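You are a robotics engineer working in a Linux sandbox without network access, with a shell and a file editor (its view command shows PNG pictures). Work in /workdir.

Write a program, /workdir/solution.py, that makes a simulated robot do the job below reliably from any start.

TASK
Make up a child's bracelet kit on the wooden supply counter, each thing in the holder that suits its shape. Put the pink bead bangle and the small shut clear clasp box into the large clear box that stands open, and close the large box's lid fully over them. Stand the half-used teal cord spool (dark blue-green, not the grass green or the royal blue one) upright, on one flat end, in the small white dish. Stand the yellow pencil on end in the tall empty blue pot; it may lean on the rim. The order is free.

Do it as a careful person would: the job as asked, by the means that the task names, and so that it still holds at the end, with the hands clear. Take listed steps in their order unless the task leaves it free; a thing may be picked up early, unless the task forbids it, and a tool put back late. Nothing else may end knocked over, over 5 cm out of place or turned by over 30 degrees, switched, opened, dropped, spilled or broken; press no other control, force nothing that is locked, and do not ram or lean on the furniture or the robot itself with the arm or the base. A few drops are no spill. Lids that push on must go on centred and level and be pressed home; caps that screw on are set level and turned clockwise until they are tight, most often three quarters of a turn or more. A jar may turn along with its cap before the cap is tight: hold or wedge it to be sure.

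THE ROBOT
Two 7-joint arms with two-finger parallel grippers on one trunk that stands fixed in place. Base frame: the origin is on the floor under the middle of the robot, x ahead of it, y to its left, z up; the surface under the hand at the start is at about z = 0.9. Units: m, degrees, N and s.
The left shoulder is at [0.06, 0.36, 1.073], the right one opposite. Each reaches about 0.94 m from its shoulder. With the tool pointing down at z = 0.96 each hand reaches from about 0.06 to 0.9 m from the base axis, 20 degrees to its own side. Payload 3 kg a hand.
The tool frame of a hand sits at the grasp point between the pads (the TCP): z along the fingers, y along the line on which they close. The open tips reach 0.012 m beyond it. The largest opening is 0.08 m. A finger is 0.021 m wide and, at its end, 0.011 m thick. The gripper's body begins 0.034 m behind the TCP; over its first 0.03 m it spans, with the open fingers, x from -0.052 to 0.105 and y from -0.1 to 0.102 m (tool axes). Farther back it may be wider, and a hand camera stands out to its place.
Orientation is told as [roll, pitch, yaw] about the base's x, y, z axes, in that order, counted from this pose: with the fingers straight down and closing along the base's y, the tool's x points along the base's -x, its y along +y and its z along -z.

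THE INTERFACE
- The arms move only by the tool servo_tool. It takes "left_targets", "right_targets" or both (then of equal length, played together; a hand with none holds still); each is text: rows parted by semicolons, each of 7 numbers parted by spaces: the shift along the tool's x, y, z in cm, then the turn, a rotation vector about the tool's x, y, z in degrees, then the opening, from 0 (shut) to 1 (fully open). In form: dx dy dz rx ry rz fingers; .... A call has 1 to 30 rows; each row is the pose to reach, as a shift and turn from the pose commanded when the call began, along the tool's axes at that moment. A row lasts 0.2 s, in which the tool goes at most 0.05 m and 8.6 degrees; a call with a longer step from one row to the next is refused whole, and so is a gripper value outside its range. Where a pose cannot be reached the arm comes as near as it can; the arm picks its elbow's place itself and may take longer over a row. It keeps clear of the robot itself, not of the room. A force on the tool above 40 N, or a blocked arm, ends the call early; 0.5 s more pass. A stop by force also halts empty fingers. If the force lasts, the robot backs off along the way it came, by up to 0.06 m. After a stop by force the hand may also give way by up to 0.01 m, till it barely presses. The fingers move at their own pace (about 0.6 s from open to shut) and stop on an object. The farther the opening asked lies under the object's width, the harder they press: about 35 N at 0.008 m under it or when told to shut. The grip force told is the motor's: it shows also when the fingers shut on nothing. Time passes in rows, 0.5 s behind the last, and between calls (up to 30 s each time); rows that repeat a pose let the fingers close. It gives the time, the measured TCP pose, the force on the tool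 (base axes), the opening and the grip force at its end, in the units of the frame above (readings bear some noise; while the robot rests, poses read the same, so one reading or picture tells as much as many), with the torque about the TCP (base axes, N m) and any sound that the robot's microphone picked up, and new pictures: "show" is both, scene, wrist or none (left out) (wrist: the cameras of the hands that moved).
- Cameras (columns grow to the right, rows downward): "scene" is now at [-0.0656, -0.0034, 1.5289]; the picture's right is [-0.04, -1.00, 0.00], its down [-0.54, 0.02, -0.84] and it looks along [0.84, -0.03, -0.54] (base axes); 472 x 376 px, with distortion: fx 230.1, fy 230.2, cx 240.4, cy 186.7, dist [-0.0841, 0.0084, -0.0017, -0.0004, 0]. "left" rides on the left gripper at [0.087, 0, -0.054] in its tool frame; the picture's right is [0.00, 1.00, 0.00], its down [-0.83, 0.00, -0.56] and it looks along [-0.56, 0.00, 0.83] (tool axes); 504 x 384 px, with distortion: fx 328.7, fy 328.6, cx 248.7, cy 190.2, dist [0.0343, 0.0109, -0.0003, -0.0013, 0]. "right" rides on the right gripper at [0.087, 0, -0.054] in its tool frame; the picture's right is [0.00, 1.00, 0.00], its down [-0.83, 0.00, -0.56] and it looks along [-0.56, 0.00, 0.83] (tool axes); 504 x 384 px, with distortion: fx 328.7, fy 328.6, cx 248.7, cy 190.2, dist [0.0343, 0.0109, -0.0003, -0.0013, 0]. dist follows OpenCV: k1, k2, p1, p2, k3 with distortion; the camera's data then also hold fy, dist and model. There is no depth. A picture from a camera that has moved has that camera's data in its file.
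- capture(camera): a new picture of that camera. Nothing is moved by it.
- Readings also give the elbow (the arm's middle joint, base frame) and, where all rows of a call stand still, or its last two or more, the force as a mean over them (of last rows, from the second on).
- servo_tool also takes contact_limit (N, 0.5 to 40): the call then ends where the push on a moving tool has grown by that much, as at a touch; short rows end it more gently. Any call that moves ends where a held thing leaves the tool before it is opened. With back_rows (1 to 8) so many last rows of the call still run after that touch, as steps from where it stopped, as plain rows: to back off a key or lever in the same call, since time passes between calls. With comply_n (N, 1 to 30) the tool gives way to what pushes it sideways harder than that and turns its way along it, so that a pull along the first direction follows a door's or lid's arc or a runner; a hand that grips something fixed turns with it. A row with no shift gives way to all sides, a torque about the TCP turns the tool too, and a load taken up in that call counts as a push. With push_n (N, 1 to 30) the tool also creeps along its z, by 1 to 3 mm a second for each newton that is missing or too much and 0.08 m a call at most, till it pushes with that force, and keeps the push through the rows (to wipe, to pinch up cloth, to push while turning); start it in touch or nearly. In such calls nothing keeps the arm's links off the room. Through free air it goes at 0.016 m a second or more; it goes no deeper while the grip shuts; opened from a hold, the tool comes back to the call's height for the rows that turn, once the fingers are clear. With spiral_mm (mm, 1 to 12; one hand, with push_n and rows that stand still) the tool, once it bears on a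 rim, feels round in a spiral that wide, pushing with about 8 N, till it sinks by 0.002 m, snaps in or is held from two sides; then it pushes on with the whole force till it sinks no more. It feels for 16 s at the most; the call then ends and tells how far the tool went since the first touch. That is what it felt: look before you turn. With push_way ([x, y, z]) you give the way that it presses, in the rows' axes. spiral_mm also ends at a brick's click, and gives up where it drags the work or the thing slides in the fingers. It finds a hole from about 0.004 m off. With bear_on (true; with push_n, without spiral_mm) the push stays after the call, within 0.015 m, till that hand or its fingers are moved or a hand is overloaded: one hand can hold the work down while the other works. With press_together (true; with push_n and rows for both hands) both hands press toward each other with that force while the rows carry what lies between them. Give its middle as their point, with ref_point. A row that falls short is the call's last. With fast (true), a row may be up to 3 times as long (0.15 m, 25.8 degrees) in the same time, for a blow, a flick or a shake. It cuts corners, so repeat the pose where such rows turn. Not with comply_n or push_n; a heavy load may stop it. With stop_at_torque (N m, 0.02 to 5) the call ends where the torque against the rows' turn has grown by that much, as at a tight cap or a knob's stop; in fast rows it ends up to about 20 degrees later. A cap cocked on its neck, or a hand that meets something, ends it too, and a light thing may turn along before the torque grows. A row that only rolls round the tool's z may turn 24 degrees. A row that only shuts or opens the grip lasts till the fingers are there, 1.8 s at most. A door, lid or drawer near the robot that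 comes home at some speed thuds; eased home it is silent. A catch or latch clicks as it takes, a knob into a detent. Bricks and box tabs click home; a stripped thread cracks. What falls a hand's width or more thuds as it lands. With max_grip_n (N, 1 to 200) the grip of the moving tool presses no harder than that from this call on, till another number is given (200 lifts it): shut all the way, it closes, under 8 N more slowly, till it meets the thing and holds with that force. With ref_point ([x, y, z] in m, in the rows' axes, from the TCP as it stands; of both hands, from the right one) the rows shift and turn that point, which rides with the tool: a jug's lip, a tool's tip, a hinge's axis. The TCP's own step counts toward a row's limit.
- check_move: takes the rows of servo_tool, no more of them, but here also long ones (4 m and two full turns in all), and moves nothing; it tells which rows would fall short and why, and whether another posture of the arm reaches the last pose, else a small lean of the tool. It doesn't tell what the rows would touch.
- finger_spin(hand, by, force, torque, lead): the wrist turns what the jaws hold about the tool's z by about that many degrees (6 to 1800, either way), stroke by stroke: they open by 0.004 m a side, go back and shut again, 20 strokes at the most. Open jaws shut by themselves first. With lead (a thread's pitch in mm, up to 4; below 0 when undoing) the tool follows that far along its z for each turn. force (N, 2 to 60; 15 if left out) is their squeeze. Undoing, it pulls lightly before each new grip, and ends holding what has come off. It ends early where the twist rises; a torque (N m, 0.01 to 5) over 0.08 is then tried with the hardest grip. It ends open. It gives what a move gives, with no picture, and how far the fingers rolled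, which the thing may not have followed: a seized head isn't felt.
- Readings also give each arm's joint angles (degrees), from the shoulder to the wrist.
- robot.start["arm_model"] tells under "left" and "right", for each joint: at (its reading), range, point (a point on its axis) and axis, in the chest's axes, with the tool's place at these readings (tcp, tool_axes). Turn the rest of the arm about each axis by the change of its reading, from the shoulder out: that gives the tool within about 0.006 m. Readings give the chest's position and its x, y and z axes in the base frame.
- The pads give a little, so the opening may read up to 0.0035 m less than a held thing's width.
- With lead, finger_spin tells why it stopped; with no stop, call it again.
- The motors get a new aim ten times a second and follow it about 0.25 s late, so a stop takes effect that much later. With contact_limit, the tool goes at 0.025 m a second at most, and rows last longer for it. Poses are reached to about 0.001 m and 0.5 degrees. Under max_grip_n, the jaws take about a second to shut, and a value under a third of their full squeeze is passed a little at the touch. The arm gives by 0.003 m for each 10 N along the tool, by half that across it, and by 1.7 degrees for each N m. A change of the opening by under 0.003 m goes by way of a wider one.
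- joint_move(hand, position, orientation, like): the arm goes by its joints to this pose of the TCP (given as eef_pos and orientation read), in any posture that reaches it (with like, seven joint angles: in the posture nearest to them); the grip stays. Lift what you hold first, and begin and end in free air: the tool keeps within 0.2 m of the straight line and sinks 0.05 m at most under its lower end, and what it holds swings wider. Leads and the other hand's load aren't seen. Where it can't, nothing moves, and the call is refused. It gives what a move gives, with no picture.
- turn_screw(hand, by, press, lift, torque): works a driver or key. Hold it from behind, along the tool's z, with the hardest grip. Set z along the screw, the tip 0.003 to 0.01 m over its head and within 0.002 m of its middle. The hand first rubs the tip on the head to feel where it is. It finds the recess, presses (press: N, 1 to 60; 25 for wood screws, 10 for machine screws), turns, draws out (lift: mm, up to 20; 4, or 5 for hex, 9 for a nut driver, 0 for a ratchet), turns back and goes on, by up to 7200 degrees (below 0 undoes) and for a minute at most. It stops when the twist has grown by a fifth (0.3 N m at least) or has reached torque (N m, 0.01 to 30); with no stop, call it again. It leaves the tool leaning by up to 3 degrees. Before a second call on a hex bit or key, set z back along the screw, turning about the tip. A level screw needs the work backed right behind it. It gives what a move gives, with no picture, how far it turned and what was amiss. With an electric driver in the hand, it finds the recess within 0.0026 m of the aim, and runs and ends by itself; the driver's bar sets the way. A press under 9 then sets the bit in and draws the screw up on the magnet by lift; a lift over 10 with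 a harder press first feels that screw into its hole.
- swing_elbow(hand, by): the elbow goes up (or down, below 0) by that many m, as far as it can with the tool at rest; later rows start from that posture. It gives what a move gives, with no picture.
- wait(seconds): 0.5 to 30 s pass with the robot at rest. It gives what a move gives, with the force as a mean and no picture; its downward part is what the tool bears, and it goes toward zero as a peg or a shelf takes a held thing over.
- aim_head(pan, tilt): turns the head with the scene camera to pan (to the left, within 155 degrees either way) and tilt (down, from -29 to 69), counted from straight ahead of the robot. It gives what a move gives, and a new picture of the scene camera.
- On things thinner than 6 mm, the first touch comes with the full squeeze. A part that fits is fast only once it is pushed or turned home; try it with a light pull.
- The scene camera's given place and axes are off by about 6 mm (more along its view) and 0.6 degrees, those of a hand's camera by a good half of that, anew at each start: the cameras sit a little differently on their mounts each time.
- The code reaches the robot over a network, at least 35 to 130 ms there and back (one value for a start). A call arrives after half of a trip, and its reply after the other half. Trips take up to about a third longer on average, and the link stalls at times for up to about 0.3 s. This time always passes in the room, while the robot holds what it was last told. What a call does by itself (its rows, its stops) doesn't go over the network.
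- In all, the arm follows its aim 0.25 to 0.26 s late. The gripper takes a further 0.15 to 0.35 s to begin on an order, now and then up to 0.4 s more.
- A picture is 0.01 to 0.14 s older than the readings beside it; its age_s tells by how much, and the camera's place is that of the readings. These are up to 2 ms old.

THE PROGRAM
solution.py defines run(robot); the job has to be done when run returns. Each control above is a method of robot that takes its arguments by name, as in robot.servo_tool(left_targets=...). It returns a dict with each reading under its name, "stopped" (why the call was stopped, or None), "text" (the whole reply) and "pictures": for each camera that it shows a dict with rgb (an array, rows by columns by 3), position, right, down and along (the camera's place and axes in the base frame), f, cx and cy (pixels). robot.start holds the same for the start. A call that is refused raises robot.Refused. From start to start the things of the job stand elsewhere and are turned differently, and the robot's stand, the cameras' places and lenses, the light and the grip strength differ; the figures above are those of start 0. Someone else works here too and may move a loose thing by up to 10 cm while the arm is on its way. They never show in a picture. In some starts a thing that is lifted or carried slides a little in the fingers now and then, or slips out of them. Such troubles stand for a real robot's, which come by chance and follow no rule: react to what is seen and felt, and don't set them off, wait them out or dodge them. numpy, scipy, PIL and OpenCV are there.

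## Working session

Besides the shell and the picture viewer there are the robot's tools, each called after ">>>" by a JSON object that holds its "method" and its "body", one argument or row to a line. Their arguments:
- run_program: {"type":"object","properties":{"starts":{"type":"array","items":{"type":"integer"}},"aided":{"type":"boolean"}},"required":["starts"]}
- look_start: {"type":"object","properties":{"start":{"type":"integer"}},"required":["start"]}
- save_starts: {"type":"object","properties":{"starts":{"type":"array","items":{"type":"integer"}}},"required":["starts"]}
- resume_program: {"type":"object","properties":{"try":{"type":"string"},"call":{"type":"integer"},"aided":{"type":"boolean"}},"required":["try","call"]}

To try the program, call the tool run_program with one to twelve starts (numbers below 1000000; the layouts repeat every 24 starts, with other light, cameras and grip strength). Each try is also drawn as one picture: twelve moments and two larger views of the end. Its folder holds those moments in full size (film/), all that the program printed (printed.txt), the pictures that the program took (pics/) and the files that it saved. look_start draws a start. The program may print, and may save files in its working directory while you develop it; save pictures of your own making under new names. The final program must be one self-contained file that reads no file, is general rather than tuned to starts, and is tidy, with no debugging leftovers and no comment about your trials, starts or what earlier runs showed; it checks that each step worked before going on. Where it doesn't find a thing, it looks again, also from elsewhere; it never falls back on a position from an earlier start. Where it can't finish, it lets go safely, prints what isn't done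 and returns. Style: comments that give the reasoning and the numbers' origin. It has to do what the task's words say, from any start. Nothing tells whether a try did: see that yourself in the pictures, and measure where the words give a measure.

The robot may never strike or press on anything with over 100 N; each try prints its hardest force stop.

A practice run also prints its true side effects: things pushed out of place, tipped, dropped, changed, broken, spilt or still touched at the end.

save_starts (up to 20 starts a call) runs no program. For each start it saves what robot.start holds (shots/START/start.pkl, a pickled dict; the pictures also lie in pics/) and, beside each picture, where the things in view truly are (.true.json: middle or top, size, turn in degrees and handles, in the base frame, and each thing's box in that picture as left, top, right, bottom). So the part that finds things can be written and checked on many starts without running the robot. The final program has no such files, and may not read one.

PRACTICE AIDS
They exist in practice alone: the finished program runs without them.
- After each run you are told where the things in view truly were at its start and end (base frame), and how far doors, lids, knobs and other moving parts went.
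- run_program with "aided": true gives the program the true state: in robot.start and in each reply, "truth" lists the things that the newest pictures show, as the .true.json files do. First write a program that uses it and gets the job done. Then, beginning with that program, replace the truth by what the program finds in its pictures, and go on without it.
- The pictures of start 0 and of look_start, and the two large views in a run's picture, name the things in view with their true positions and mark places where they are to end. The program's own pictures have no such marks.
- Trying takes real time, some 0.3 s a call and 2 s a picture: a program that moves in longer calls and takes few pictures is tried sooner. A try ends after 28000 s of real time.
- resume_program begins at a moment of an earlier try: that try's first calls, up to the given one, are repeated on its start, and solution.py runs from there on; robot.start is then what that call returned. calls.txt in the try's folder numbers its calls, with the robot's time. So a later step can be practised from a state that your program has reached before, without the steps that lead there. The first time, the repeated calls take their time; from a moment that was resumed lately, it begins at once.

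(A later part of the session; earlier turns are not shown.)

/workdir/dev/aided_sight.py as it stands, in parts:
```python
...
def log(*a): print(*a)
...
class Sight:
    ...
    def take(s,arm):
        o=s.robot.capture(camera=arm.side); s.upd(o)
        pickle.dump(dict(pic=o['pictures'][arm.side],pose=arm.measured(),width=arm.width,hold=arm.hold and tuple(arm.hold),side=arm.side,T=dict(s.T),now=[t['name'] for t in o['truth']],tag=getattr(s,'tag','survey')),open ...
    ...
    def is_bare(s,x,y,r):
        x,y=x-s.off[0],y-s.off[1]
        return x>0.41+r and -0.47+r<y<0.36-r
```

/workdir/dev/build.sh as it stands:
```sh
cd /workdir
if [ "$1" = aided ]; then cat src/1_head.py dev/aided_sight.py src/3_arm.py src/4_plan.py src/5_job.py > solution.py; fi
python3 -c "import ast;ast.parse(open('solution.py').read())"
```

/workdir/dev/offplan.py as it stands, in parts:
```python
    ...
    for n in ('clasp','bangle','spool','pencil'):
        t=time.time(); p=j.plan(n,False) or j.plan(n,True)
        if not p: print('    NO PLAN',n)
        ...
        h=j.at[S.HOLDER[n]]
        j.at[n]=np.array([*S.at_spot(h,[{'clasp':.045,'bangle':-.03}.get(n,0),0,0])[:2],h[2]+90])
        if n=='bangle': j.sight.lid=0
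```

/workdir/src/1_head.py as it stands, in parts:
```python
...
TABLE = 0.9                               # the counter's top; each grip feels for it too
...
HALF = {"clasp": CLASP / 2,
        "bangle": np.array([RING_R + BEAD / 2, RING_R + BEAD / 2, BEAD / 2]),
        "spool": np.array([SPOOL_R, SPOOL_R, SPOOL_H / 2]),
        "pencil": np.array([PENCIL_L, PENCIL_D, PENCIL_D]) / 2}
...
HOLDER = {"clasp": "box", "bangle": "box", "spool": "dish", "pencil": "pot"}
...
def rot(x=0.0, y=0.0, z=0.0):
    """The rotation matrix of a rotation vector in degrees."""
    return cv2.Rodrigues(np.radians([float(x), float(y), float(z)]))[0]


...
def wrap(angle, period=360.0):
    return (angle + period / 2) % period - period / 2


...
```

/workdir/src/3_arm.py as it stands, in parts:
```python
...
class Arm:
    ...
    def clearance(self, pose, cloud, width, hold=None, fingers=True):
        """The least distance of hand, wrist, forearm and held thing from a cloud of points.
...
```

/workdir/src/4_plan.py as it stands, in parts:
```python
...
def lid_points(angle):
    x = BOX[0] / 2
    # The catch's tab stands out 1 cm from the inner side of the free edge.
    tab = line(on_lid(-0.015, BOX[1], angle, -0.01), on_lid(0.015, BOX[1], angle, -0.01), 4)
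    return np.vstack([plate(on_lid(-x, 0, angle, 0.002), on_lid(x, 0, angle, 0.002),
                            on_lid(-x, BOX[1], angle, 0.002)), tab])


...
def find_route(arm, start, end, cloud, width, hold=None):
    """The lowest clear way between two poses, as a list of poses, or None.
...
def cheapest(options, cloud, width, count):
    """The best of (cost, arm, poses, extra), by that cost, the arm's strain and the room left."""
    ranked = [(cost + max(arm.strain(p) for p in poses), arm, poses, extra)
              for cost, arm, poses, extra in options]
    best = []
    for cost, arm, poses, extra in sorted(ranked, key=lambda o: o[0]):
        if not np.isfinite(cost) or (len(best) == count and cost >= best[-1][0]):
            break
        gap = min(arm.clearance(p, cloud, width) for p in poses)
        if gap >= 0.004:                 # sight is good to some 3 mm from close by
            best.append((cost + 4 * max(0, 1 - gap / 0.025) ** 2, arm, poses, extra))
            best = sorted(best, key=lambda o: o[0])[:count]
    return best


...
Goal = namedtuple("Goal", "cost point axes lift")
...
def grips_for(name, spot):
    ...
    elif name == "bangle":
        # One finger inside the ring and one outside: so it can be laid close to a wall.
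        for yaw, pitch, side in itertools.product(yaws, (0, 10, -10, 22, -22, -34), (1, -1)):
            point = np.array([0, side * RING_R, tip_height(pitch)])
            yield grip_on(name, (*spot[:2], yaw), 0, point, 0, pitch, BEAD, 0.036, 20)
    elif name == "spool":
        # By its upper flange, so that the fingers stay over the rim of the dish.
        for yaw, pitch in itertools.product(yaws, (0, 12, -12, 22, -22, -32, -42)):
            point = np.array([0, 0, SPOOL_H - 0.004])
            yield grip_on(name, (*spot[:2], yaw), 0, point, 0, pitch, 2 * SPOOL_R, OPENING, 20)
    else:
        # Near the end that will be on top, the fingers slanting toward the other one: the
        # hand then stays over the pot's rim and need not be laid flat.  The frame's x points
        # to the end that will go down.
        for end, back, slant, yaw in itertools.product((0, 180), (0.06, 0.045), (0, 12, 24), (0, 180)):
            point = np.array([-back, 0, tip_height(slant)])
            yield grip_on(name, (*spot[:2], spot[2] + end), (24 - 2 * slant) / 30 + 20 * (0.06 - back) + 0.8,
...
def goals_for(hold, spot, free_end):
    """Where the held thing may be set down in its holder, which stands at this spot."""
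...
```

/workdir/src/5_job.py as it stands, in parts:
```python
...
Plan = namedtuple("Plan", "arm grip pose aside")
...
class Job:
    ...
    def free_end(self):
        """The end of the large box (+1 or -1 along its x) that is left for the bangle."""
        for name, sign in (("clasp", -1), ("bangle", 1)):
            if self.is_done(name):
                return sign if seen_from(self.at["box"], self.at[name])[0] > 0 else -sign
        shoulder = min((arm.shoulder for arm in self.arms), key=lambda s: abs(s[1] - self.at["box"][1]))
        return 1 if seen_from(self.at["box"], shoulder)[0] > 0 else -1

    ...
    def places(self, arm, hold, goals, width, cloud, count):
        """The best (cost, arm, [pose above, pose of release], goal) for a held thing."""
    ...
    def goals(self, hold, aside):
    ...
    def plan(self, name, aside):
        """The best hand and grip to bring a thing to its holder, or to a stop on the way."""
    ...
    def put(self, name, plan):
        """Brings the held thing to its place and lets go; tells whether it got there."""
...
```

```bash
cd /workdir; cat src/5_job.py; cat /tmp/a.txt | tail -40
```

```text
# ------------------------------------------------------------------------------ the job

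Plan = namedtuple("Plan", "arm grip pose aside")
NAMES = {"clasp": "the clasp box is not in the large box", "bangle": "the bangle is not in the large box",
         "lid": "the large box is not shut", "spool": "the spool does not stand in the dish",
         "pencil": "the pencil does not stand in the pot"}


class Job:
    def __init__(self, robot):
        self.robot = robot
        self.arms = [Arm(robot, "right"), Arm(robot, "left")]
        self.sight = Sight(robot)
        self.at = self.sight.at

    # ---- the room

    def cloud(self, without=()):
        """Points on all that is known to stand on the counter."""
        parts = [np.array([[0.0, 0.0, 0.0]])]
        held = [arm.hold.name for arm in self.arms if arm.hold]
        for name, spot in self.at.items():
            if name in without or name in held:
                continue
            if name == "pencil" and self.is_done("pencil"):
                parts.append(at_spot(self.at["pot"], tube(POT_R, POT_R + 0.03, 0.065, POT_H)))
            else:
                parts.append(at_spot(spot, BODIES[name]))
        if "box" in self.at and "lid" not in without:
            parts.append(at_spot(self.at["box"], lid_points(self.sight.lid)))
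        return np.vstack(parts)

    def is_done(self, step):
        """Whether the step holds, by what was last seen."""
        if step == "lid":
            return "box" in self.at and self.sight.lid < 3
        if step not in self.at or HOLDER[step] not in self.at:
            return False
        x, y = seen_from(self.at[HOLDER[step]], self.at[step])
        if HOLDER[step] == "box":
            return abs(x) < 0.056 and abs(y) < 0.036
        return np.hypot(x, y) < (0.016 if step == "spool" else POT_R)

    def free_end(self):
        """The end of the large box (+1 or -1 along its x) that is left for the bangle."""
        for name, sign in (("clasp", -1), ("bangle", 1)):
            if self.is_done(name):
                return sign if seen_from(self.at["box"], self.at[name])[0] > 0 else -sign
        shoulder = min((arm.shoulder for arm in self.arms), key=lambda s: abs(s[1] - self.at["box"][1]))
        return 1 if seen_from(self.at["box"], shoulder)[0] > 0 else -1

    # ---- moving about

    def travel(self, arm, pose, opening=None):
        """Goes to a pose by a clear way; tells whether it arrived."""
        width = max(arm.width, opening or 0)
        way = find_route(arm, arm.aim, pose, self.cloud(), width, arm.hold)
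        return bool(way) and arm.move(way, opening, step=0.025 if arm.hold else 0.035)

    def park(self, arm):
        """Draws an arm back beside the trunk, high up and off the counter."""
        pose = np.array([0.34, np.copysign(0.42, arm.shoulder[1]), TABLE + 0.35, 0, 0, 0])
        return np.linalg.norm(arm.aim[:3] - pose[:3]) < 0.02 or self.travel(arm, pose)

    def use(self, arm):
        for other in self.arms:
            if other is not arm and not other.hold:
                self.park(other)

    def look(self, arm, *names):
        return self.sight.look(arm, names)

    def survey(self, names):
        views = []
        for arm in self.arms:
            if arm.hold:
                continue
            self.use(arm)
            side = np.sign(arm.shoulder[1])
            for x, y in ((0.42, 0.40), (0.55, 0.40), (0.58, 0.14), (0.42, 0.14)) if side < 0 else ((0.42, 0.30), (0.56, 0.24), (0.46, 0.04)):
                if self.travel(arm, np.array([x, side * y, TABLE + 0.35, 0, 0, 0]), OPENING):
                    views.append(self.sight.take(arm))
        return self.sight.find(views, names)

    # ---- planning

    def places(self, arm, hold, goals, width, cloud, count):
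        """The best (cost, arm, [pose above, pose of release], goal) for a held thing."""
        options = []
        for goal in goals:
            tool = goal.axes @ hold.axes.T
            for pose in arm.poses(goal.point - tool @ hold.point, tool):
                options.append((goal.cost, arm, [shifted(pose, goal.lift * UP), pose], goal))
        return cheapest(options, cloud, width + 0.006, count)

    def goals(self, hold, aside):
        if not aside:
            return list(goals_for(hold, self.at[HOLDER[hold.name]], self.free_end()))
        # A stop on the way, on bare wood in easy reach and well off all else.
        others, goals = self.cloud([hold.name])[:, :2], []
        holder = self.at[HOLDER[hold.name]][:2]
        for x, y in itertools.product(np.arange(0.5, 0.76, 0.04), np.arange(-0.44, 0.33, 0.04)):
            room = np.hypot(*(others - [x, y]).T).min()
            if room > HALF[hold.name][0] + 0.035 and self.sight.is_bare(x, y, HALF[hold.name][0] + 0.03):
                goals.append((20 * max(0, 0.13 - room) + 4 * np.hypot(x - holder[0], y - holder[1]), x, y))
        return [Goal(cost, np.array([x, y, TABLE + HALF[hold.name][2]]), rot(z=yaw), 0.05)
                for cost, x, y in sorted(goals)[:8] for yaw in range(0, 360, 45)]

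    def plan(self, name, aside):
        """The best hand and grip to bring a thing to its holder, or to a stop on the way."""
        cloud, kinds = self.cloud([name]), {}
        for grip in grips_for(name, self.at[name]):
            for arm in self.arms:
                kind = (arm.side, *np.round(grip.hold.point, 4), *np.round(grip.hold.axes, 2).ravel())
                for pose in arm.poses(grip.point, grip.tool):
                    kinds.setdefault(kind, []).append((grip.cost, arm, [backed(pose, 0.08), pose], grip))
        pairs = []
        for options in kinds.values():
            arm, grip = options[0][1], options[0][3]
            takes = cheapest(options, cloud, grip.opening, 4)
            puts = takes and self.places(arm, grip.hold, self.goals(grip.hold, aside), grip.width, cloud, 4)
            for (cost, _, take, grip), (more, _, put, _) in itertools.product(takes, puts):
                turning = abs(take[1][3] - put[1][3]) / 150 + abs(take[1][3] - arm.aim[3]) / 500
                pairs.append((cost + more + turning, arm, grip, take, put))
        for cost, arm, grip, take, put in sorted(pairs, key=lambda p: p[0])[:25]:
            lifted = shifted(take[1], 0.035 * UP)
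            there = find_route(arm, arm.aim, take[0], self.cloud(), grip.opening)
            carry = there and find_route(arm, lifted, put[0], cloud, grip.width, grip.hold)
            if carry:
                self.use(arm)
                if arm.reaches(there + [take[1], lifted] + carry + [put[1]]):
                    log('plan', name, aside, arm.side, round(cost, 1), take[1], put[1], 'h %.2f' % max(p[2] for p in carry), 'gap', [int(1000*min(arm.clearance(p, cloud, w) for p in ps)) for ps, w in ((take, grip.opening), (put, grip.width+0.006))], 'spare', [int(1000*min(arm.skeleton(p)[4] for p in ps)) for ps in (take, put)])
                    return Plan(arm, grip, take[1], aside)
                log('check_move refuses', take[1], put[1])
        return None

    # ---- picking up and setting down

    def pick(self, name, plan):
        """Grips a thing and lifts it; tells whether it is held."""
        arm, grip, pose = plan.arm, plan.grip, plan.pose
        planned = self.at[name].copy()
        if not self.travel(arm, backed(pose, 0.08), grip.opening):
            return False
        # Someone may move the thing while the arm is on its way: it is looked at from 8 cm
        # and again with the fingertips just over it.  If it has gone far, the plan is void.
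        for distance in (0.03, None):
            if not self.look(arm, name):
                return False
            now = self.at[name]
            if np.hypot(*(now - planned)[:2]) > 0.015 or abs(wrap(now[2] - planned[2])) > 12:
                return False
            pose = following(plan.pose, planned, now)
            if distance and not arm.move([backed(pose, distance)], step=0.02):
                return False
        arm.move([backed(pose, 0.022)], rest=0)
        if name == "spool":
            blocked = arm.feel(pose)
        else:
            # Flat things need the tips right down on the counter, which is felt for.
            met = arm.feel(backed(pose, -0.006))
            blocked = met and arm.aim[2] > pose[2] + 0.003
            if not blocked:
                pose[2] = arm.aim[2] + 0.001 if met else arm.aim[2]
                arm.move([pose], rest=0)
        if not blocked:
            arm.set_fingers(0.0, max_grip_n=grip.force)
            log('grip', name, arm.width, arm.measured(), pose)
            # The pads give by up to 3.5 mm.
            if -0.0045 < arm.width - grip.width < 0.0045:
                arm.hold = grip.hold
                arm.move([shifted(pose, 0.035 * UP)], step=0.015)
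                if self.still_holds(arm, grip.width):
                    return True
            arm.set_fingers(grip.opening)
        arm.move([backed(pose, 0.08)], step=0.02)
        self.look(arm, name)
        return False

    def still_holds(self, arm, width):
        if arm.hold and arm.width < width - 0.005:
            print(f"The {arm.hold.name} slipped out of the fingers.")
            self.at.pop(arm.hold.name, None)
            arm.hold = None
        return bool(arm.hold)

    def put(self, name, plan):
        """Brings the held thing to its place and lets go; tells whether it got there."""
        arm, width, holder = plan.arm, plan.grip.width, HOLDER[name]
        for attempt in range(6):
            aside = plan.aside or attempt >= 4
            cloud = self.cloud()
            options = self.places(arm, arm.hold, self.goals(arm.hold, aside), width, cloud, 8)
            for _, _, (above, pose), goal in sorted(options, key=lambda o: o[0] + abs(o[2][1][3] - arm.aim[3]) / 150):
                way = find_route(arm, arm.aim, above, cloud, width, arm.hold)
                if way and arm.reaches(way + [pose]):
                    break
            else:
                continue
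            arrived = arm.move(way, step=0.025)
            if not self.still_holds(arm, width):
                return False
            if not arrived:
                continue
            if not aside:
                planned = self.at[holder].copy()
                if not self.look(arm, holder):
                    continue
                now = self.at[holder]
                if np.hypot(*(now - planned)[:2]) > 0.012 or abs(wrap(now[2] - planned[2])) > 6:
                    continue
                above, pose = following(above, planned, now), following(pose, planned, now)
            arm.move([above, shifted(pose, 0.045 * UP)], step=0.02, rest=0)
            met = arm.feel(shifted(pose, -0.004 * UP))
            if not self.still_holds(arm, width):
                return False
            log('down', name, met, arm.aim, pose)
            if arm.aim[2] > pose[2] + 0.014:
                arm.move([above], step=0.02)
                continue
            arm.move([shifted(arm.aim, 0.001 * UP)], rest=0)
            pose = arm.aim
            arm.set_fingers(min(arm.width + (0.008 if name != 'pencil' else 0.03), OPENING))
            arm.hold = None
            if name == "pencil" and not aside:
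                arm.move([backed(pose, 0.06)], step=0.015)
            else:
                arm.move([shifted(pose, 0.022 * UP)], step=0.01, rest=0)
                if name == "clasp" and not aside:
                    self.push_clasp(arm, pose)
                arm.move([shifted(above, 0.0 * UP)], step=0.02)
            self.look(arm, name)
            return True
        return False

    def push_clasp(self, arm, pose):
        """Slides the clasp box along to the end of the large box, to make room for the bangle."""
        box = self.at["box"]
        way = -self.free_end() * rot(z=box[2])[:, 0]
        middle = shifted(pose, -seen_from(box, pose)[0] * rot(z=box[2])[:, 0] + 0.003 * UP)
        behind = shifted(middle, -0.035 * way)
        arm.move([shifted(behind, 0.02 * UP)], 0.0, rest=2)
        if not arm.feel(behind):
            arm.feel(shifted(middle, 0.011 * way), 4.0)
        arm.move([shifted(arm.aim, -0.005 * way)], rest=0)

    def bring(self, name):
        for attempt in range(8):
            missing = [n for n in (name, HOLDER[name]) if n not in self.at]
            if missing and not self.survey(missing):
                continue
            if self.is_done(name):
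                return True
            plan = self.plan(name, False) or self.plan(name, True)
            if not plan:
                return False
            if self.pick(name, plan):
                self.put(name, plan)
        return self.is_done(name)

    # ---- the lid

    def shut_lid(self):
        """Tips the lid over with the shut fingers, follows it down and presses it home."""
        box, start = self.at["box"], self.sight.lid + 12
        angles = np.linspace(start, 10, int(start / 12) + 2)
        cloud, options = self.cloud(["lid"]), []
        for arm, x, yaw, lean in itertools.product(self.arms, (0, 0.035, -0.035), range(0, 360, 30), (0, 15, 28, 38)):
            tool = rot(z=arm.heading(box)) @ rot(y=-lean) @ rot(z=yaw) @ DOWN
            tips = [at_spot(box, on_lid(x, 0.092, a, 0.016)) for a in angles]
            for first in arm.poses(tips[0] - TIP * tool[:, 2], tool):
                poses = [shifted(first, tip - tips[0]) for tip in tips]
                options.append((lean / 20 + 10 * abs(x) + abs(first[3] - arm.aim[3]) / 200, arm,
                                [shifted(first, 0.05 * UP), first, poses[len(poses) // 2], poses[-1]], poses))
        for _, arm, (above, *_), poses in cheapest(options, cloud, 0.0, 40):
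            # Only the fingers may touch the lid as it turns.
            gap = min(arm.clearance(p, at_spot(box, lid_points(min(a, self.sight.lid))), 0.0, fingers=False)
                      for p, a in zip(poses, angles))
            way = gap > 0.012 and find_route(arm, arm.aim, above, self.cloud(), OPENING)
            if way:
                self.use(arm)
                if arm.reaches(way + poses):
                    break
        else:
            return False
        log('lid', arm.side, poses[0], gap)
        arm.move(way, 0.0)
        self.look(arm, "box")
        arm.move([poses[0]], step=0.02)
        arm.move(poses[1:], step=0.02, rest=0)
        arm.feel(shifted(poses[-1], -0.04 * UP), 6.0)
        log('pressed', arm.aim)
        arm.move([backed(arm.aim, 0.1)], OPENING)
        self.look(arm, "box")
        return self.is_done("lid")

    def work(self):
        self.survey(list(BODIES))
        for step in ("clasp", "bangle", "lid", "spool", "pencil"):
            ok = self.shut_lid() if step == "lid" else self.bring(step)
            log('STEP', step, ok)
        for arm in self.arms:
            self.park(arm)


def run(robot):
    Job(robot).work()
1
    plan clasp True left 1.2 [  0.58  -0.2    0.91 -31.     0.     0.  ] [  0.74   0.08   0.91 -45.     0.     0.  ] h 0.99 gap [36, 27] spare [32, 64]
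     t=46.6
    plan bangle True right 1.1 [ 0.63 -0.36  0.91 45.    0.    0.  ] [ 0.72 -0.34  0.91 45.    0.    0.  ] h 0.96 gap [47, 31] spare [225, 138]
     t=26.3
    plan spool True right 0.7 [ 0.57 -0.05  0.94  0.    0.    0.  ] [0.66 0.04 0.94 0.   0.   0.  ] h 0.99 gap [76, 50] spare [190, 73]
    plan pencil False left 2.5 [   0.48    0.15    0.92 -107.     22.95   -7.02] [  0.63   0.28   1.04 -89.77 -66.7  -19.17] h 1.19 gap [33, 19] spare [281, 211]
4
    plan clasp True right 2.3 [  0.67  -0.17   0.92 -53.    12.78   9.63] [  0.62  -0.21   0.92 -90.    16.    -0.  ] h 0.97 gap [20, 41] spare [118, 227]
     t=8.4
    plan bangle False left 3.0 [   0.43   -0.3     0.91 -105.     -9.66    2.59] [   0.68    0.01    0.92 -108.     -9.51    3.09] h 1.10 gap [36, 5] spare [71, 88]
     t=8.1
    plan spool True left 2.0 [   0.66    0.33    0.94 -180.      0.      0.  ] [   0.58   -0.16    0.94 -180.      0.      0.  ] h 1.02 gap [27, 42] spare [185, 59]
    plan pencil False left 2.9 [   0.5    -0.02    0.92 -102.     23.48   -4.99] [  0.56   0.35   1.04 -90.23 -66.7   19.17] h 1.19 gap [16, 19] spare [144, 155]
9
    NO PLAN clasp
    plan bangle False right 4.1 [ 0.57 -0.3   0.91 15.    0.    0.  ] [  0.75  -0.32   0.92 182.     0.14  -4.  ] h 1.10 gap [34, 5] spare [279, 124]
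     t=12.1
    plan spool True right 0.9 [ 0.72 -0.    0.94  0.    0.    0.  ] [ 0.74 -0.08  0.94  0.    0.    0.  ] h 0.99 gap [42, 72] spare [40, 59]
    plan pencil False left 2.3 [  0.57   0.07   0.92 -91.    24.    -0.42] [  0.63   0.22   1.04 -89.77 -66.7  -19.17] h 1.19 gap [33, 19] spare [138, 220]
     t=4.9
11
    plan clasp True right 2.2 [ 0.69 -0.21  0.91 30.    0.    0.  ] [ 0.62 -0.16  0.91 45.    0.    0.  ] h 0.96 gap [18, 36] spare [142, 203]
    plan bangle False right 2.5 [ 0.68 -0.37  0.91 -0.    0.    0.  ] [ 0.79 -0.13  0.92  1.    0.    0.  ] h 0.99 gap [47, 5] spare [175, 36]
    plan spool True right 0.9 [ 0.61  0.09  0.94 45.    0.    0.  ] [ 0.66  0.04  0.94 45.    0.    0.  ] h 0.99 gap [46, 45] spare [74, 73]
    plan pencil False left 2.4 [  0.53   0.17   0.92 -97.    23.82  -2.92] [  0.63   0.25   1.04 -89.77 -66.7  -19.17] h 1.19 gap [33, 19] spare [231, 216]
15
    plan clasp False right 1.5 [ 0.8  -0.54  0.91 29.    0.    0.  ] [  0.65  -0.22   0.91 -40.     0.     0.  ] h 0.99 gap [42, 12] spare [32, 194]
     t=8.0
    plan bangle False right 3.3 [ 0.51 -0.44  0.91 -0.    0.   10.  ] [  0.64  -0.22   0.92 -40.     6.43   7.66] h 0.99 gap [43, 4] spare [274, 175]
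    plan spool True right 0.8 [ 0.62 -0.01  0.94  0.    0.    0.  ] [ 0.7  -0.    0.94  0.    0.    0.  ] h 0.99 gap [44, 56] spare [125, 60]
    plan pencil False left 2.4 [  0.55  -0.05   0.92 -78.    23.48   4.99] [  0.67   0.25   1.04 -89.77 -66.7  -19.17] h 1.19 gap [33, 19] spare [59, 186]
```

View /workdir/start0/pics/000_scene.png

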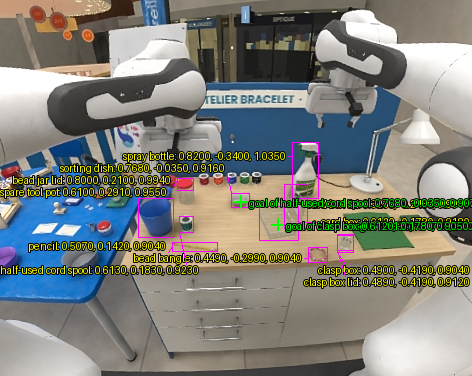

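```bash
cd /workdir; cat dev/grid.py dev/cam.py dev/tab.py; python3 dev/tab.py 2>&1 | head -40; cat shots/0/pics/000_scene.true.json | head -c 2500; ls runs/008_start9 runs/008_start9/pics | head -60
```

```text
import sys,cv2,numpy as np
def grid(ims,cols,scale=1):
    h=max(i.shape[0] for i in ims); w=max(i.shape[1] for i in ims)
    ims=[cv2.copyMakeBorder(i,0,h-i.shape[0],0,w-i.shape[1],0) for i in ims]
    while len(ims)%cols: ims.append(np.zeros_like(ims[0]))
    g=np.vstack([np.hstack(ims[i:i+cols]) for i in range(0,len(ims),cols)])
    return cv2.resize(g,None,fx=scale,fy=scale,interpolation=cv2.INTER_CUBIC if scale>1 else cv2.INTER_AREA)
if __name__=='__main__':
    out,cols,scale=sys.argv[1],int(sys.argv[2]),float(sys.argv[3])
    ims=[]
    for f in sys.argv[4:]:
        i=cv2.imread(f); cv2.putText(i,f.split('/')[-1][:-4],(3,12),0,0.4,(0,0,255),1); ims.append(i)
    cv2.imwrite(out,grid(ims,cols,scale))
import numpy as np,cv2,json
def project(c,P):
    P=np.asarray(P,float)-np.array(c['position']); z=P@np.array(c['along']); x=P@np.array(c['right'])/z; y=P@np.array(c['down'])/z
    k1,k2,p1,p2,k3=c['dist']; r2=x*x+y*y; s=1+k1*r2+k2*r2*r2
    return np.stack([c['f']*(x*s+2*p1*x*y+p2*(r2+2*x*x))+c['cx'],c['fy']*(y*s+p1*(r2+2*y*y)+2*p2*x*y)+c['cy']],-1)
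import json,pickle
names=['bead bangle','clasp box','card box','card box lid','half-used cord spool','sorting dish','pencil','spare tool pot','spray bottle','bead jar lid']
T={}
for s in range(24):
    th={}
    for c in ['scene','left','right']:
        for t in json.load(open(f'shots/{s}/pics/000_{c}.true.json'))['things']: th[t['name']]=t
    T[s]=th
alln=sorted(set(n for th in T.values() for n in th))
print(alln)
for n in alln:
    if n not in ['pencil','sorting dish','spare tool pot','spray bottle']: continue
    print(n)
    for s in range(24):
        t=T[s].get(n)
        if not t: print(s,'-');continue
        if 'size' in t: print(s,t['centre'],t['size'],t['yaw'],t['tilt'],t['foot_top_z'][0])
        else: print(s,t['centre'],t['axis'],t['pivot'],t['now'],t['handles'])
for s in range(24):
    d=pickle.load(open(f'shots/{s}/start.pkl','rb'))
    print(s,d['left_eef_pos'],d['right_eef_pos'],d['head pan, tilt'],d['pictures']['scene']['f'],d['pictures']['left']['f'],d['pictures']['left']['rgb'].shape)
['bead bangle', 'bead jar', 'bead jar lid', 'card box', 'card box lid', 'clasp box', 'clasp box lid', 'half-used cord spool', 'lobster clasp', 'microfibre cloth', 'pencil', 'sorting dish', 'spare tool pot', 'spray bottle', 'spray bottle trigger']
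pencil
0 [0.507, 0.142, 0.904] [0.172, 0.008, 0.008] 77.0 0 0.9
1 [0.496, 0.208, 0.904] [0.172, 0.008, 0.008] 73.0 0 0.9
2 [0.467, 0.198, 0.904] [0.172, 0.008, 0.008] 75.0 0 0.9
3 [0.521, 0.131, 0.904] [0.172, 0.008, 0.008] -133.0 0 0.9
4 [0.509, 0.04, 0.904] [0.172, 0.008, 0.008] -102.0 0 0.9
5 [0.585, 0.21, 0.904] [0.172, 0.008, 0.008] 13.0 0 0.9
6 [0.572, 0.141, 0.904] [0.172, 0.008, 0.008] 134.0 0 0.9
7 [0.511, 0.142, 0.904] [0.172, 0.008, 0.008] 34.0 0 0.9
8 [0.528, 0.191, 0.904] [0.172, 0.008, 0.008] 133.0 0 0.9
9 [0.569, 0.13, 0.904] [0.172, 0.008, 0.008] 89.0 0 0.9
10 [0.53, 0.157, 0.904] [0.172, 0.008, 0.008] 83.0 0 0.9
11 [0.541, 0.228, 0.904] [0.172, 0.008, 0.008] 83.0 0 0.9
12 [0.527, 0.156, 0.904] [0.172, 0.008, 0.008] -75.0 0 0.9
13 [0.523, 0.298, 0.904] [0.172, 0.008, 0.008] -101.0 0 0.9
14 [0.524, 0.171, 0.904] [0.172, 0.008, 0.008] -78.0 0 0.9
15 [0.533, 0.013, 0.904] [0.172, 0.008, 0.008] 102.0 0 0.9
16 [0.55, 0.096, 0.904] [0.172, 0.008, 0.008] 111.0 0 0.9
17 [0.472, 0.235, 0.904] [0.172, 0.008, 0.008] 108.0 0 0.9
18 [0.513, 0.361, 0.904] [0.172, 0.008, 0.008] 83.0 0 0.9
19 [0.495, 0.104, 0.904] [0.172, 0.008, 0.008] -97.0 0 0.9
20 [0.456, 0.18, 0.904] [0.172, 0.008, 0.008] -90.0 0 0.9
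21 [0.533, 0.049, 0.904] [0.172, 0.008, 0.008] -55.0 0 0.9
22 [0.518, 0.066, 0.904] [0.172, 0.008, 0.008] -105.0 0 0.9
23 [0.54, 0.014, 0.904] [0.172, 0.008, 0.008] -139.0 0 0.9
sorting dish
0 [0.768, -0.035, 0.916] [0.084, 0.082, 0.033] -143.0 0 0.9
1 [0.727, -0.117, 0.916] [0.084, 0.082, 0.033] -3.0 0 0.9
2 [0.791, -0.07, 0.916] [0.084, 0.082, 0.033] 114.0 0 0.9
3 [0.783, 0.087, 0.916] [0.084, 0.082, 0.033] -131.0 0 0.9
4 [0.686, 0.205, 0.916] [0.084, 0.082, 0.033] -173.0 0 0.9
5 [0.65, 0.109, 0.916] [0.084, 0.082, 0.033] 86.0 0 0.9
6 [0.862, 0.078, 0.916] [0.084, 0.082, 0.033] -96.0 0 0.9
7 [0.799, 0.093, 0.916] [0.084, 0.082, 0.033] -124.0 0 0.9
8 [0.867, -0.069, 0.916] [0.084, 0.082, 0.033] -136.0 0 0.9
9 [0.927, -0.184, 0.916] [0.084, 0.082, 0.033] 178.0 0 0.9
10 [0.797, 0.029, 0.916] [0.084, 0.082, 0.033] 91.0 0 0.9
11 [0.856, 0.054, 0.916] [0.084, 0.082, 0.033] 179.0 0 0.9
12 [0.73, 0.042, 0.916] [0.084, 0.082, 0.033] 18.0 0 0.9
{"time_s": 0.0, "things": [{"name": "bead bangle", "centre": [0.449, -0.299, 0.904], "size": [0.066, 0.066, 0.008], "yaw": 1.0, "tilt": 0, "foot_top_z": [0.9, 0.908], "box": [308, 247, 327, 262]}, {"name": "card box", "centre": [0.612, -0.178, 0.918], "size": [0.15, 0.111, 0.036], "yaw": -171.0, "tilt": 0, "foot_top_z": [0.9, 0.936], "box": [259, 206, 298, 240]}, {"name": "clasp box", "centre": [0.49, -0.419, 0.904], "size": [0.068, 0.045, 0.009], "yaw": -37.0, "tilt": 0, "foot_top_z": [0.9, 0.909], "box": [337, 235, 353, 252]}, {"name": "card box lid", "centre": [0.623, -0.246, 0.991], "handles": [[0.625, -0.253, 1.046]], "moves": "turns", "axis": [0.99, 0.16, 0.0], "pivot": [0.621, -0.233, 0.936], "now": 100.1, "shut_open": [0.0, 170.0], "box": [284, 184, 307, 228]}, {"name": "half-used cord spool", "centre": [0.613, 0.183, 0.923], "size":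 [0.049, 0.049, 0.046], "yaw": 7.0, "tilt": 0, "foot_top_z": [0.9, 0.946], "box": [179, 216, 193, 232]}, {"name": "sorting dish", "centre": [0.768, -0.035, 0.916], "size": [0.084, 0.082, 0.033], "yaw": -143.0, "tilt": 0, "foot_top_z": [0.9, 0.933], "box": [231, 193, 249, 207]}, {"name": "pencil", "centre": [0.507, 0.142, 0.904], "size": [0.172, 0.008, 0.008], "yaw": 77.0, "tilt": 0, "foot_top_z": [0.9, 0.908], "box": [172, 242, 217, 251]}, {"name": "spare tool pot", "centre": [0.61, 0.291, 0.955], "size": [0.12, 0.117, 0.109], "yaw": -81.0, "tilt": 0, "foot_top_z": [0.9, 1.009], "box": [138, 198, 173, 237]}, {"name": "spray bottle trigger", "centre": [0.814, -0.304, 1.125], "handles": [[0.812, -0.297, 1.12]], "moves": "turns", "axis": [-0.98, -0.17, 0.0], "pivot": [0.814, -0.308, 1.148], "now": -0.0, "shut_open": [0.0, 20.0]}, {"name": "spray bottle", "centre": [0.82, -0.34, 1.035], "size": [0.111, 0.058, 0.27], "yaw": -80.0, "tilt": 0, "foot_top_z": [0.9, 1.17], "box": [292, 142, 318, 198]}, {"name": "bead jar lid", "centre": [0.8, 0.21, 0.994], "size": [0.074, 0.072, 0.014], "yaw": -90.0, "tilt": 0, "foot_top_z": [0.987, 1.001], "box": [177, 178, 193, 190]}, {"name": "clasp box lid", "centre": [0.489, -0.419, 0.912], "handles": [[0.476, -0.437, 0.91]], "moves": "turns", "axis": [-0.8, 0.6, 0.0], "pivot": [0.503, -0.401, 0.909], "now": -0.0, "shut_open": [0.0, 170.0], "box": [337, 234, 353, 250]}]}runs/008_start9:
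a.pkl
b.pkl
calls.txt
film
film.png
pics
printed.txt
solution.py

runs/008_start9/pics:
000_left.json
000_left.png
000_right.json
000_right.png
000_scene.json
000_scene.png
005_left.json
005_left.png
007_left.json
007_left.png
010_right.json
010_right.png
013_right.json
013_right.png
```

```bash
cd /workdir; cat > dev/lay.py <<'E'
import json,sys
TN={'box':'card box','clasp':'clasp box','bangle':'bead bangle','spool':'half-used cord spool','dish':'sorting dish','pencil':'pencil','pot':'spare tool pot','bottle':'spray bottle'}
for s in range(24):
    th={}
    for c in ['scene','left','right']:
        for t in json.load(open(f'shots/{s}/pics/000_{c}.true.json'))['things']: th[t['name']]=t
    print('%2d'%s,' | '.join('%s %.2f %5.2f%s'%(k[:3],*th[v]['centre'][:2],' %4d'%th[v]['yaw'] if k in('box','clasp','pencil') else '') if v in th else k+' -' for k,v in TN.items()))
E
python3 dev/lay.py
```

```text
 0 box 0.61 -0.18 -171 | cla 0.49 -0.42  -37 | ban 0.45 -0.30 | spo 0.61  0.18 | dis 0.77 -0.04 | pen 0.51  0.14   77 | pot 0.61  0.29 | bot 0.82 -0.34
 1 box 0.85 -0.14   95 | cla 0.58 -0.20  149 | ban 0.60 -0.34 | spo 0.57 -0.05 | dis 0.73 -0.12 | pen 0.50  0.21   73 | pot 0.69  0.27 | bot 0.87 -0.34
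 2 box 0.54 -0.01   25 | cla 0.65 -0.39   61 | ban 0.72 -0.19 | spo 0.68  0.06 | dis 0.79 -0.07 | pen 0.47  0.20   75 | pot 0.67  0.25 | bottle -
 3 box 0.76 -0.09  -49 | cla 0.65 -0.35  125 | ban 0.54 -0.36 | spo 0.51 -0.01 | dis 0.78  0.09 | pen 0.52  0.13 -133 | pot 0.55  0.33 | bottle -
 4 box 0.68 -0.00  162 | cla 0.67 -0.16  -53 | ban 0.46 -0.31 | spo 0.66  0.33 | dis 0.69  0.20 | pen 0.51  0.04 -102 | pot 0.50  0.33 | bottle -
 5 box 0.74 -0.06  -57 | cla 0.66 -0.25   99 | ban 0.54 -0.19 | spo 0.78  0.09 | dis 0.65  0.11 | pen 0.58  0.21   13 | pot 0.67  0.33 | bot 0.87 -0.29
 6 box 0.73 -0.02 -179 | cla 0.59 -0.34 -164 | ban 0.71 -0.34 | spo 0.69  0.17 | dis 0.86  0.08 | pen 0.57  0.14  134 | pot 0.74  0.30 | bottle -
 7 box 0.54 -0.15  -66 | cla 0.64 -0.41 -112 | ban 0.54 -0.42 | spo 0.77 -0.09 | dis 0.80  0.09 | pen 0.51  0.14   34 | pot 0.59  0.31 | bot 0.82 -0.34
 8 box 0.59 -0.21   -5 | cla 0.76 -0.25   -8 | ban 0.75 -0.38 | spo 0.61 -0.03 | dis 0.87 -0.07 | pen 0.53  0.19  133 | pot 0.70  0.16 | bottle -
 9 box 0.74 -0.32   92 | cla 0.89 -0.57  -81 | ban 0.56 -0.27 | spo 0.72 -0.00 | dis 0.93 -0.18 | pen 0.57  0.13   89 | pot 0.69  0.20 | bot 0.92 -0.34
10 box 0.62 -0.21   29 | cla 0.76 -0.41  -96 | ban 0.53 -0.40 | spo 0.70  0.14 | dis 0.80  0.03 | pen 0.53  0.16   83 | pot 0.65  0.29 | bottle -
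11 box 0.80 -0.13  -89 | cla 0.69 -0.21  -60 | ban 0.68 -0.34 | spo 0.61  0.09 | dis 0.86  0.05 | pen 0.54  0.23   83 | pot 0.69  0.24 | bot 0.92 -0.34
12 box 0.81 -0.19  -12 | cla 0.56 -0.12  -89 | ban 0.53 -0.41 | spo 0.45  0.13 | dis 0.73  0.04 | pen 0.53  0.16  -75 | pot 0.66  0.18 | bot 0.82 -0.34
13 box 0.74 -0.18  -84 | cla 0.57 -0.33  -46 | ban 0.51 -0.15 | spo 0.67  0.10 | dis 0.53  0.14 | pen 0.52  0.30 -101 | pot 0.70  0.25 | bot 0.87 -0.34
14 box 0.63 -0.07 -178 | cla 0.60 -0.33  -97 | ban 0.69 -0.42 | spo 0.71  0.15 | dis 0.81  0.03 | pen 0.52  0.17  -78 | pot 0.73  0.34 | bottle -
15 box 0.65 -0.23 -130 | cla 0.80 -0.54   29 | ban 0.51 -0.41 | spo 0.62 -0.01 | dis 0.90 -0.01 | pen 0.53  0.01  102 | pot 0.72  0.24 | bottle -
16 box 0.59 -0.09   -7 | cla 0.80 -0.35  119 | ban 0.58 -0.39 | spo 0.84  0.13 | dis 0.80 -0.08 | pen 0.55  0.10  111 | pot 0.62  0.29 | bot 0.92 -0.34
17 box 0.52  0.02  -15 | cla 0.54 -0.35 -147 | ban 0.58 -0.20 | spo 0.72  0.10 | dis 0.84 -0.02 | pen 0.47  0.23  108 | pot 0.64  0.38 | bot 0.82 -0.29
18 box 0.56 -0.16 -110 | cla 0.75 -0.13  170 | ban 0.70 -0.33 | spo 0.54  0.01 | dis 0.72  0.05 | pen 0.51  0.36   83 | pot 0.64  0.29 | bot 0.87 -0.29
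19 box 0.57 -0.26 -109 | cla 0.72 -0.37 -178 | ban 0.54 -0.47 | spo 0.82  0.07 | dis 0.72 -0.09 | pen 0.49  0.10  -97 | pot 0.60  0.25 | bot 0.87 -0.39
20 box 0.52 -0.05   47 | cla 0.73 -0.37  -72 | ban 0.50 -0.24 | spo 0.67  0.07 | dis 0.72 -0.04 | pen 0.46  0.18  -90 | pot 0.53  0.37 | bot 0.82 -0.29
21 box 0.72 -0.12   98 | cla 0.64 -0.29  -24 | ban 0.51 -0.27 | spo 0.84  0.03 | dis 0.73  0.17 | pen 0.53  0.05  -55 | pot 0.62  0.32 | bot 0.87 -0.34
22 box 0.66 -0.24  -53 | cla 0.76 -0.53  -79 | ban 0.63 -0.41 | spo 0.52 -0.10 | dis 0.84  0.01 | pen 0.52  0.07 -105 | pot 0.56  0.28 | bottle -
23 box 0.55 -0.15  -83 | cla 0.75 -0.55  -79 | ban 0.52 -0.32 | spo 0.78  0.03 | dis 0.80 -0.10 | pen 0.54  0.01 -139 | pot 0.68  0.20 | bottle -
```

```bash
cd /workdir; python3 - <<'E'
import re
p=open('src/4_plan.py').read()
p=p.replace("""        gap = min(arm.clearance(p, cloud, width) for p in poses)
        if gap >= 0.004:                 # sight is good to some 3 mm from close by
""","""        gap = np.inf
        for pose in reversed(poses):
            gap = min(gap, arm.clearance(pose, cloud, width))
            if gap < 0.004:              # sight is good to some 3 mm from close by
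                break
        else:
""")
p=p.replace("SPOOL_H - 0.004]","SPOOL_H - 0.002]")
open('src/4_plan.py','w').write(p)
j=open('src/5_job.py').read()
j=j.replace('''    def cloud(self, without=()):
        """Points on all that is known to stand on the counter."""''','''    def cloud(self, without=(), give=0.0):
        """Points on all that is known to stand on the counter, the lid opened further by give."""''')
j=j.replace("lid_points(self.sight.lid)))\n        return np.vstack","lid_points(self.sight.lid + give)))\n        return np.vstack")
j=j.replace('Plan = namedtuple("Plan", "arm grip pose aside")','Plan = namedtuple("Plan", "arm grip pose aside give")')
j=j.replace('''    def plan(self, name, aside):
        """The best hand and grip to bring a thing to its holder, or to a stop on the way."""
        cloud, kinds = self.cloud([name]), {}
''','''    def plan(self, name, aside=False, give=0.0):
        """The best hand and grip to bring a thing to its holder, or to a stop on the way."""
        cloud, kinds = self.cloud([name]), {}
        there_cloud = self.cloud([name] + ["dish"] * (name == "spool" and not aside), give)
        stops = self.stops(name) if aside else None
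''')
j=j.replace("self.places(arm, grip.hold, self.goals(grip.hold, aside), grip.width, cloud, 4)","self.places(arm, grip.hold, stops or self.goals(grip.hold), grip.width, there_cloud, 4)")
j=j.replace("carry = there and find_route(arm, lifted, put[0], cloud, grip.width, grip.hold)","carry = there and find_route(arm, lifted, put[0], self.cloud([name], give), grip.width, grip.hold)")
j=j.replace("return Plan(arm, grip, take[1], aside)","return Plan(arm, grip, take[1], aside, give)")
j=j.replace("log('plan', name, aside,","log('plan', name, aside, give,")
a=j.index("    def goals(self, hold, aside):"); b=j.index("    def plan(self")
j=j[:a]+'''    def goals(self, hold):
        return list(goals_for(hold, self.at[HOLDER[hold.name]], self.free_end()))

    def stops(self, name):
        """Places to put a thing down on the way: on bare wood, in easy reach, well off all else."""
        others, stops = self.cloud([name])[:, :2], []
        holder = self.at[HOLDER[name]]
        for x, y in itertools.product(np.arange(0.5, 0.76, 0.04), np.arange(-0.44, 0.33, 0.04)):
            room = np.hypot(*(others - [x, y]).T).min()
            if room > HALF[name][0] + 0.035 and self.sight.is_bare(x, y, HALF[name][0] + 0.03):
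                stops.append((20 * max(0, 0.13 - room) + 4 * np.hypot(x - holder[0], y - holder[1]), x, y))
        # Best turned as it is to lie in its holder.
        return [Goal(cost + abs(wrap(turn, 180)) / 60, np.array([x, y, TABLE + HALF[name][2]]),
                     rot(z=holder[2] + 90 + turn), 0.05)
                for cost, x, y in sorted(stops)[:8] for turn in range(0, 360, 30)]

'''+j[b:]
j=j.replace('''            cloud = self.cloud()
            options = self.places(arm, arm.hold, self.goals(arm.hold, aside), width, cloud, 8)''','''            cloud = self.cloud(give=plan.give)
            options = self.places(arm, arm.hold, self.stops(name) if aside else self.goals(arm.hold), width,
                                  self.cloud(["dish"] * (name == "spool" and not aside), plan.give), 8)''')
j=j.replace("plan = self.plan(name, False) or self.plan(name, True)","plan = self.choose(name)")
j=j.replace('''    # ---- picking up''','''    def choose(self, name):
        return self.plan(name) or (HOLDER[name] == "box" and self.plan(name, give=12.0)) or self.plan(name, aside=True)

    # ---- picking up''')
open('src/5_job.py','w').write(j)
o=open('dev/offplan.py').read()
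o=o.replace("j.plan(n,False) or j.plan(n,True)","j.choose(n)").replace("'clasp':.045","'clasp':.047")
open('dev/offplan.py','w').write(o)
E
bash dev/build.sh aided; (python3 dev/offplan.py 1 9 4 > /tmp/a.txt 2>&1 &  python3 dev/offplan.py 11 12 15 16 19 20 21 > /tmp/b.txt 2>&1; wait); cut -c1-190 /tmp/a.txt /tmp/b.txt
```

```text
1
    plan clasp False 12.0 right 5.2 [  0.58  -0.2    0.91 149.     0.     0.  ] [  0.86  -0.13   0.92 185.     1.05 -11.95] h 1.19 gap [36, 2] spare [248, 4]
     t=67.5
    plan bangle False 12.0 right 4.9 [ 0.63 -0.36  0.91 45.   -7.07  7.07] [  0.86  -0.14   0.92 185.     1.57 -17.93] h 1.10 gap [43, -15] spare [187, 28]
     t=33.5
    plan spool False 0.0 right 0.0 [ 0.57 -0.05  0.94  0.    0.    0.  ] [ 0.73 -0.12  0.95  0.    0.    0.  ] h 1.02 gap [78, 3] spare [190, 78]
    plan pencil False 0.0 left 2.5 [   0.48    0.15    0.92 -107.     22.95   -7.02] [  0.63   0.28   1.04 -89.77 -66.7  -19.17] h 1.19 gap [33, 19] spare [281, 211]
     t=4.1
9
    NO PLAN clasp
    plan bangle False 0.0 right 3.6 [ 0.57 -0.3   0.91 15.    0.    0.  ] [  0.75  -0.32   0.92 182.     0.14  -4.  ] h 1.10 gap [34, 7] spare [279, 124]
     t=11.0
    plan spool False 0.0 right 3.0 [  0.72  -0.     0.94 165.   -10.87 -40.57] [  0.93  -0.18   0.95 156.   -17.08 -38.37] h 1.02 gap [26, 1] spare [116, 12]
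    plan pencil False 0.0 left 2.3 [  0.57   0.07   0.92 -91.    24.    -0.42] [  0.63   0.22   1.04 -89.77 -66.7  -19.17] h 1.19 gap [33, 19] spare [138, 220]
4
    plan clasp True 0.0 right 3.2 [  0.67  -0.17   0.92 127.    12.78   9.63] [ 0.66 -0.25  0.92 72.   15.22 -4.94] h 0.97 gap [16, 24] spare [118, 214]
     t=18.2
    plan bangle False 0.0 left 2.5 [   0.43   -0.3     0.91 -105.     -9.66    2.59] [   0.68    0.01    0.92 -108.     -9.51    3.09] h 1.10 gap [36, 7] spare [71, 88]
     t=6.8
    plan spool False 0.0 left 1.1 [   0.66    0.33    0.94 -150.      0.      0.  ] [  0.69   0.2    0.95 -36.     0.     0.  ] h 1.02 gap [29, 3] spare [184, 140]
    plan pencil False 0.0 left 2.9 [   0.5    -0.02    0.92 -102.     23.48   -4.99] [  0.56   0.35   1.04 -90.23 -66.7   19.17] h 1.19 gap [16, 19] spare [144, 155]
11
    plan clasp True 0.0 right 2.6 [ 0.69 -0.21  0.91 30.    0.    0.  ] [ 0.62 -0.16  0.91 91.    0.    0.  ] h 0.96 gap [18, 22] spare [142, 203]
    plan bangle False 0.0 right 2.0 [ 0.68 -0.37  0.91 -0.    0.    0.  ] [ 0.79 -0.13  0.92  1.    0.    0.  ] h 0.99 gap [47, 7] spare [175, 36]
    plan spool False 0.0 left 1.7 [   0.61    0.09    0.94 -135.     22.63  -22.63] [   0.86    0.05    0.95 -168.      6.65  -31.3 ] h 1.02 gap [42, 1] spare [197, 27]
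    plan pencil False 0.0 left 2.4 [  0.53   0.17   0.92 -97.    23.82  -2.92] [  0.63   0.25   1.04 -89.77 -66.7  -19.17] h 1.19 gap [33, 19] spare [231, 216]
12
    plan clasp False 0.0 right 3.2 [ 0.56 -0.12  0.91 91.    0.    0.  ] [ 0.81 -0.2   0.91 64.    0.    0.  ] h 1.19 gap [47, 8] spare [236, 27]
     t=26.1
    plan bangle False 0.0 right 3.3 [ 0.56 -0.42  0.91 75.    0.    0.  ] [ 0.8  -0.2   0.92 71.    0.    0.  ] h 1.19 gap [47, 5] spare [286, 40]
    plan spool False 0.0 left 0.2 [   0.45    0.13    0.94 -105.      0.      0.  ] [   0.73    0.04    0.95 -108.      0.      0.  ] h 1.02 gap [37, 3] spare [325, 47]
    plan pencil False 0.0 left 4.0 [  0.51   0.21   0.92 -75.   -23.18  -6.21] [  0.66   0.23   1.05 -90.    51.    -0.  ] h 1.25 gap [9, 25] spare [340, 74]
15
    plan clasp False 0.0 right 1.5 [ 0.8  -0.54  0.91 29.    0.    0.  ] [  0.65  -0.22   0.91 -40.     0.     0.  ] h 0.99 gap [42, 12] spare [32, 194]
     t=10.5
    plan bangle False 0.0 right 2.9 [ 0.51 -0.44  0.91 -0.    0.   10.  ] [  0.64  -0.22   0.92 -40.     6.43   7.66] h 0.99 gap [43, 7] spare [274, 177]
    plan spool False 0.0 right 3.5 [  0.62  -0.01   0.94 150.   -21.   -36.37] [  0.9   -0.01   0.95 192.     8.73 -41.08] h 1.02 gap [34, 2] spare [170, 11]
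    plan pencil False 0.0 left 2.4 [  0.55  -0.05   0.92 -78.    23.48   4.99] [  0.67   0.25   1.04 -89.77 -66.7  -19.17] h 1.19 gap [33, 19] spare [59, 186]
16
    plan clasp False 0.0 right 5.9 [  0.79  -0.34   0.92 -61.   -13.99  -7.76] [ 0.59 -0.11  0.92 83.   11.91 -1.46] h 0.99 gap [5, 13] spare [97, 229]
    plan bangle False 0.0 right 2.2 [ 0.61 -0.4   0.91 75.    0.    0.  ] [ 0.58 -0.1   0.92 83.    0.    0.  ] h 0.99 gap [47, 7] spare [243, 212]
    plan spool False 0.0 left 1.8 [   0.84    0.13    0.94 -150.     16.    -27.71] [   0.8    -0.08    0.95 -180.     -0.    -32.  ] h 1.02 gap [25, 1] spare [50, 25]
    plan pencil False 0.0 left 4.4 [  0.57   0.04   0.91 -69.    11.2    4.3 ] [  0.65   0.34   1.04 -42.79 -68.48 -43.22] h 1.19 gap [11, 17] spare [137, 232]
19
    plan clasp False 0.0 right 5.7 [  0.72  -0.37   0.91 182.     0.28  -8.  ] [  0.57  -0.25   0.92 -19.     1.3    3.78] h 1.25 gap [5, 14] spare [173, 261]
     t=4.7
    plan bangle False 0.0 right 2.7 [ 0.54 -0.5   0.91 -0.    0.   10.  ] [  0.56  -0.26   0.92 -19.     3.26   9.46] h 1.06 gap [43, 7] spare [236, 248]
    plan spool False 0.0 left 1.5 [  0.82   0.07   0.94  30.    11.   -19.05] [  0.72  -0.09   0.95  12.     4.57 -21.52] h 1.02 gap [16, 1] spare [32, 45]
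    plan pencil False 0.0 left 2.4 [  0.49   0.04   0.92 -97.    23.82  -2.92] [  0.66   0.26   1.04 -90.23 -66.7   19.17] h 1.17 gap [33, 19] spare [187, 90]
20
    plan clasp True 0.0 right 2.1 [ 0.73 -0.37  0.91 18.    0.    0.  ] [ 0.66 -0.2   0.91 47.    0.    0.  ] h 0.96 gap [22, 37] spare [119, 177]
    plan bangle False 0.0 left 2.4 [   0.52   -0.22    0.91 -225.      0.      0.  ] [   0.53   -0.05    0.92 -223.      0.      0.  ] h 0.99 gap [38, 7] spare [51, 170]
     t=5.8
    plan spool False 0.0 right 0.0 [0.67 0.07 0.94 0.   0.   0.  ] [ 0.72 -0.04  0.95  0.    0.    0.  ] h 1.02 gap [35, 3] spare [45, 50]
    plan pencil False 0.0 left 2.3 [  0.46   0.12   0.92 -90.    24.    -0.  ] [  0.59   0.38   1.04 -90.23 -66.7   19.17] h 1.17 gap [33, 19] spare [249, 119]
21
    plan clasp False 0.0 right 4.3 [  0.65  -0.3    0.92 156.     6.51  14.62] [  0.74  -0.11   0.92 188.    -1.11   7.92] h 1.10 gap [10, 15] spare [122, 43]
    plan bangle False 0.0 right 2.7 [  0.51  -0.24   0.91 180.     0.    10.  ] [  0.73  -0.12   0.92 188.    -1.39   9.9 ] h 1.10 gap [24, 7] spare [266, 47]
     t=6.3
    plan spool False 0.0 left 1.3 [  0.84   0.03   0.94 -15.    -5.69 -21.25] [  0.73   0.17   0.95  36.    12.93 -17.8 ] h 1.02 gap [30, 1] spare [28, 132]
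    plan pencil False 0.0 left 2.3 [  0.57  -0.     0.92 -55.    19.66  13.77] [  0.66   0.37   1.04 -45.23 -60.72 -33.61] h 1.19 gap [31, 19] spare [52, 206]
     t=4.7
```

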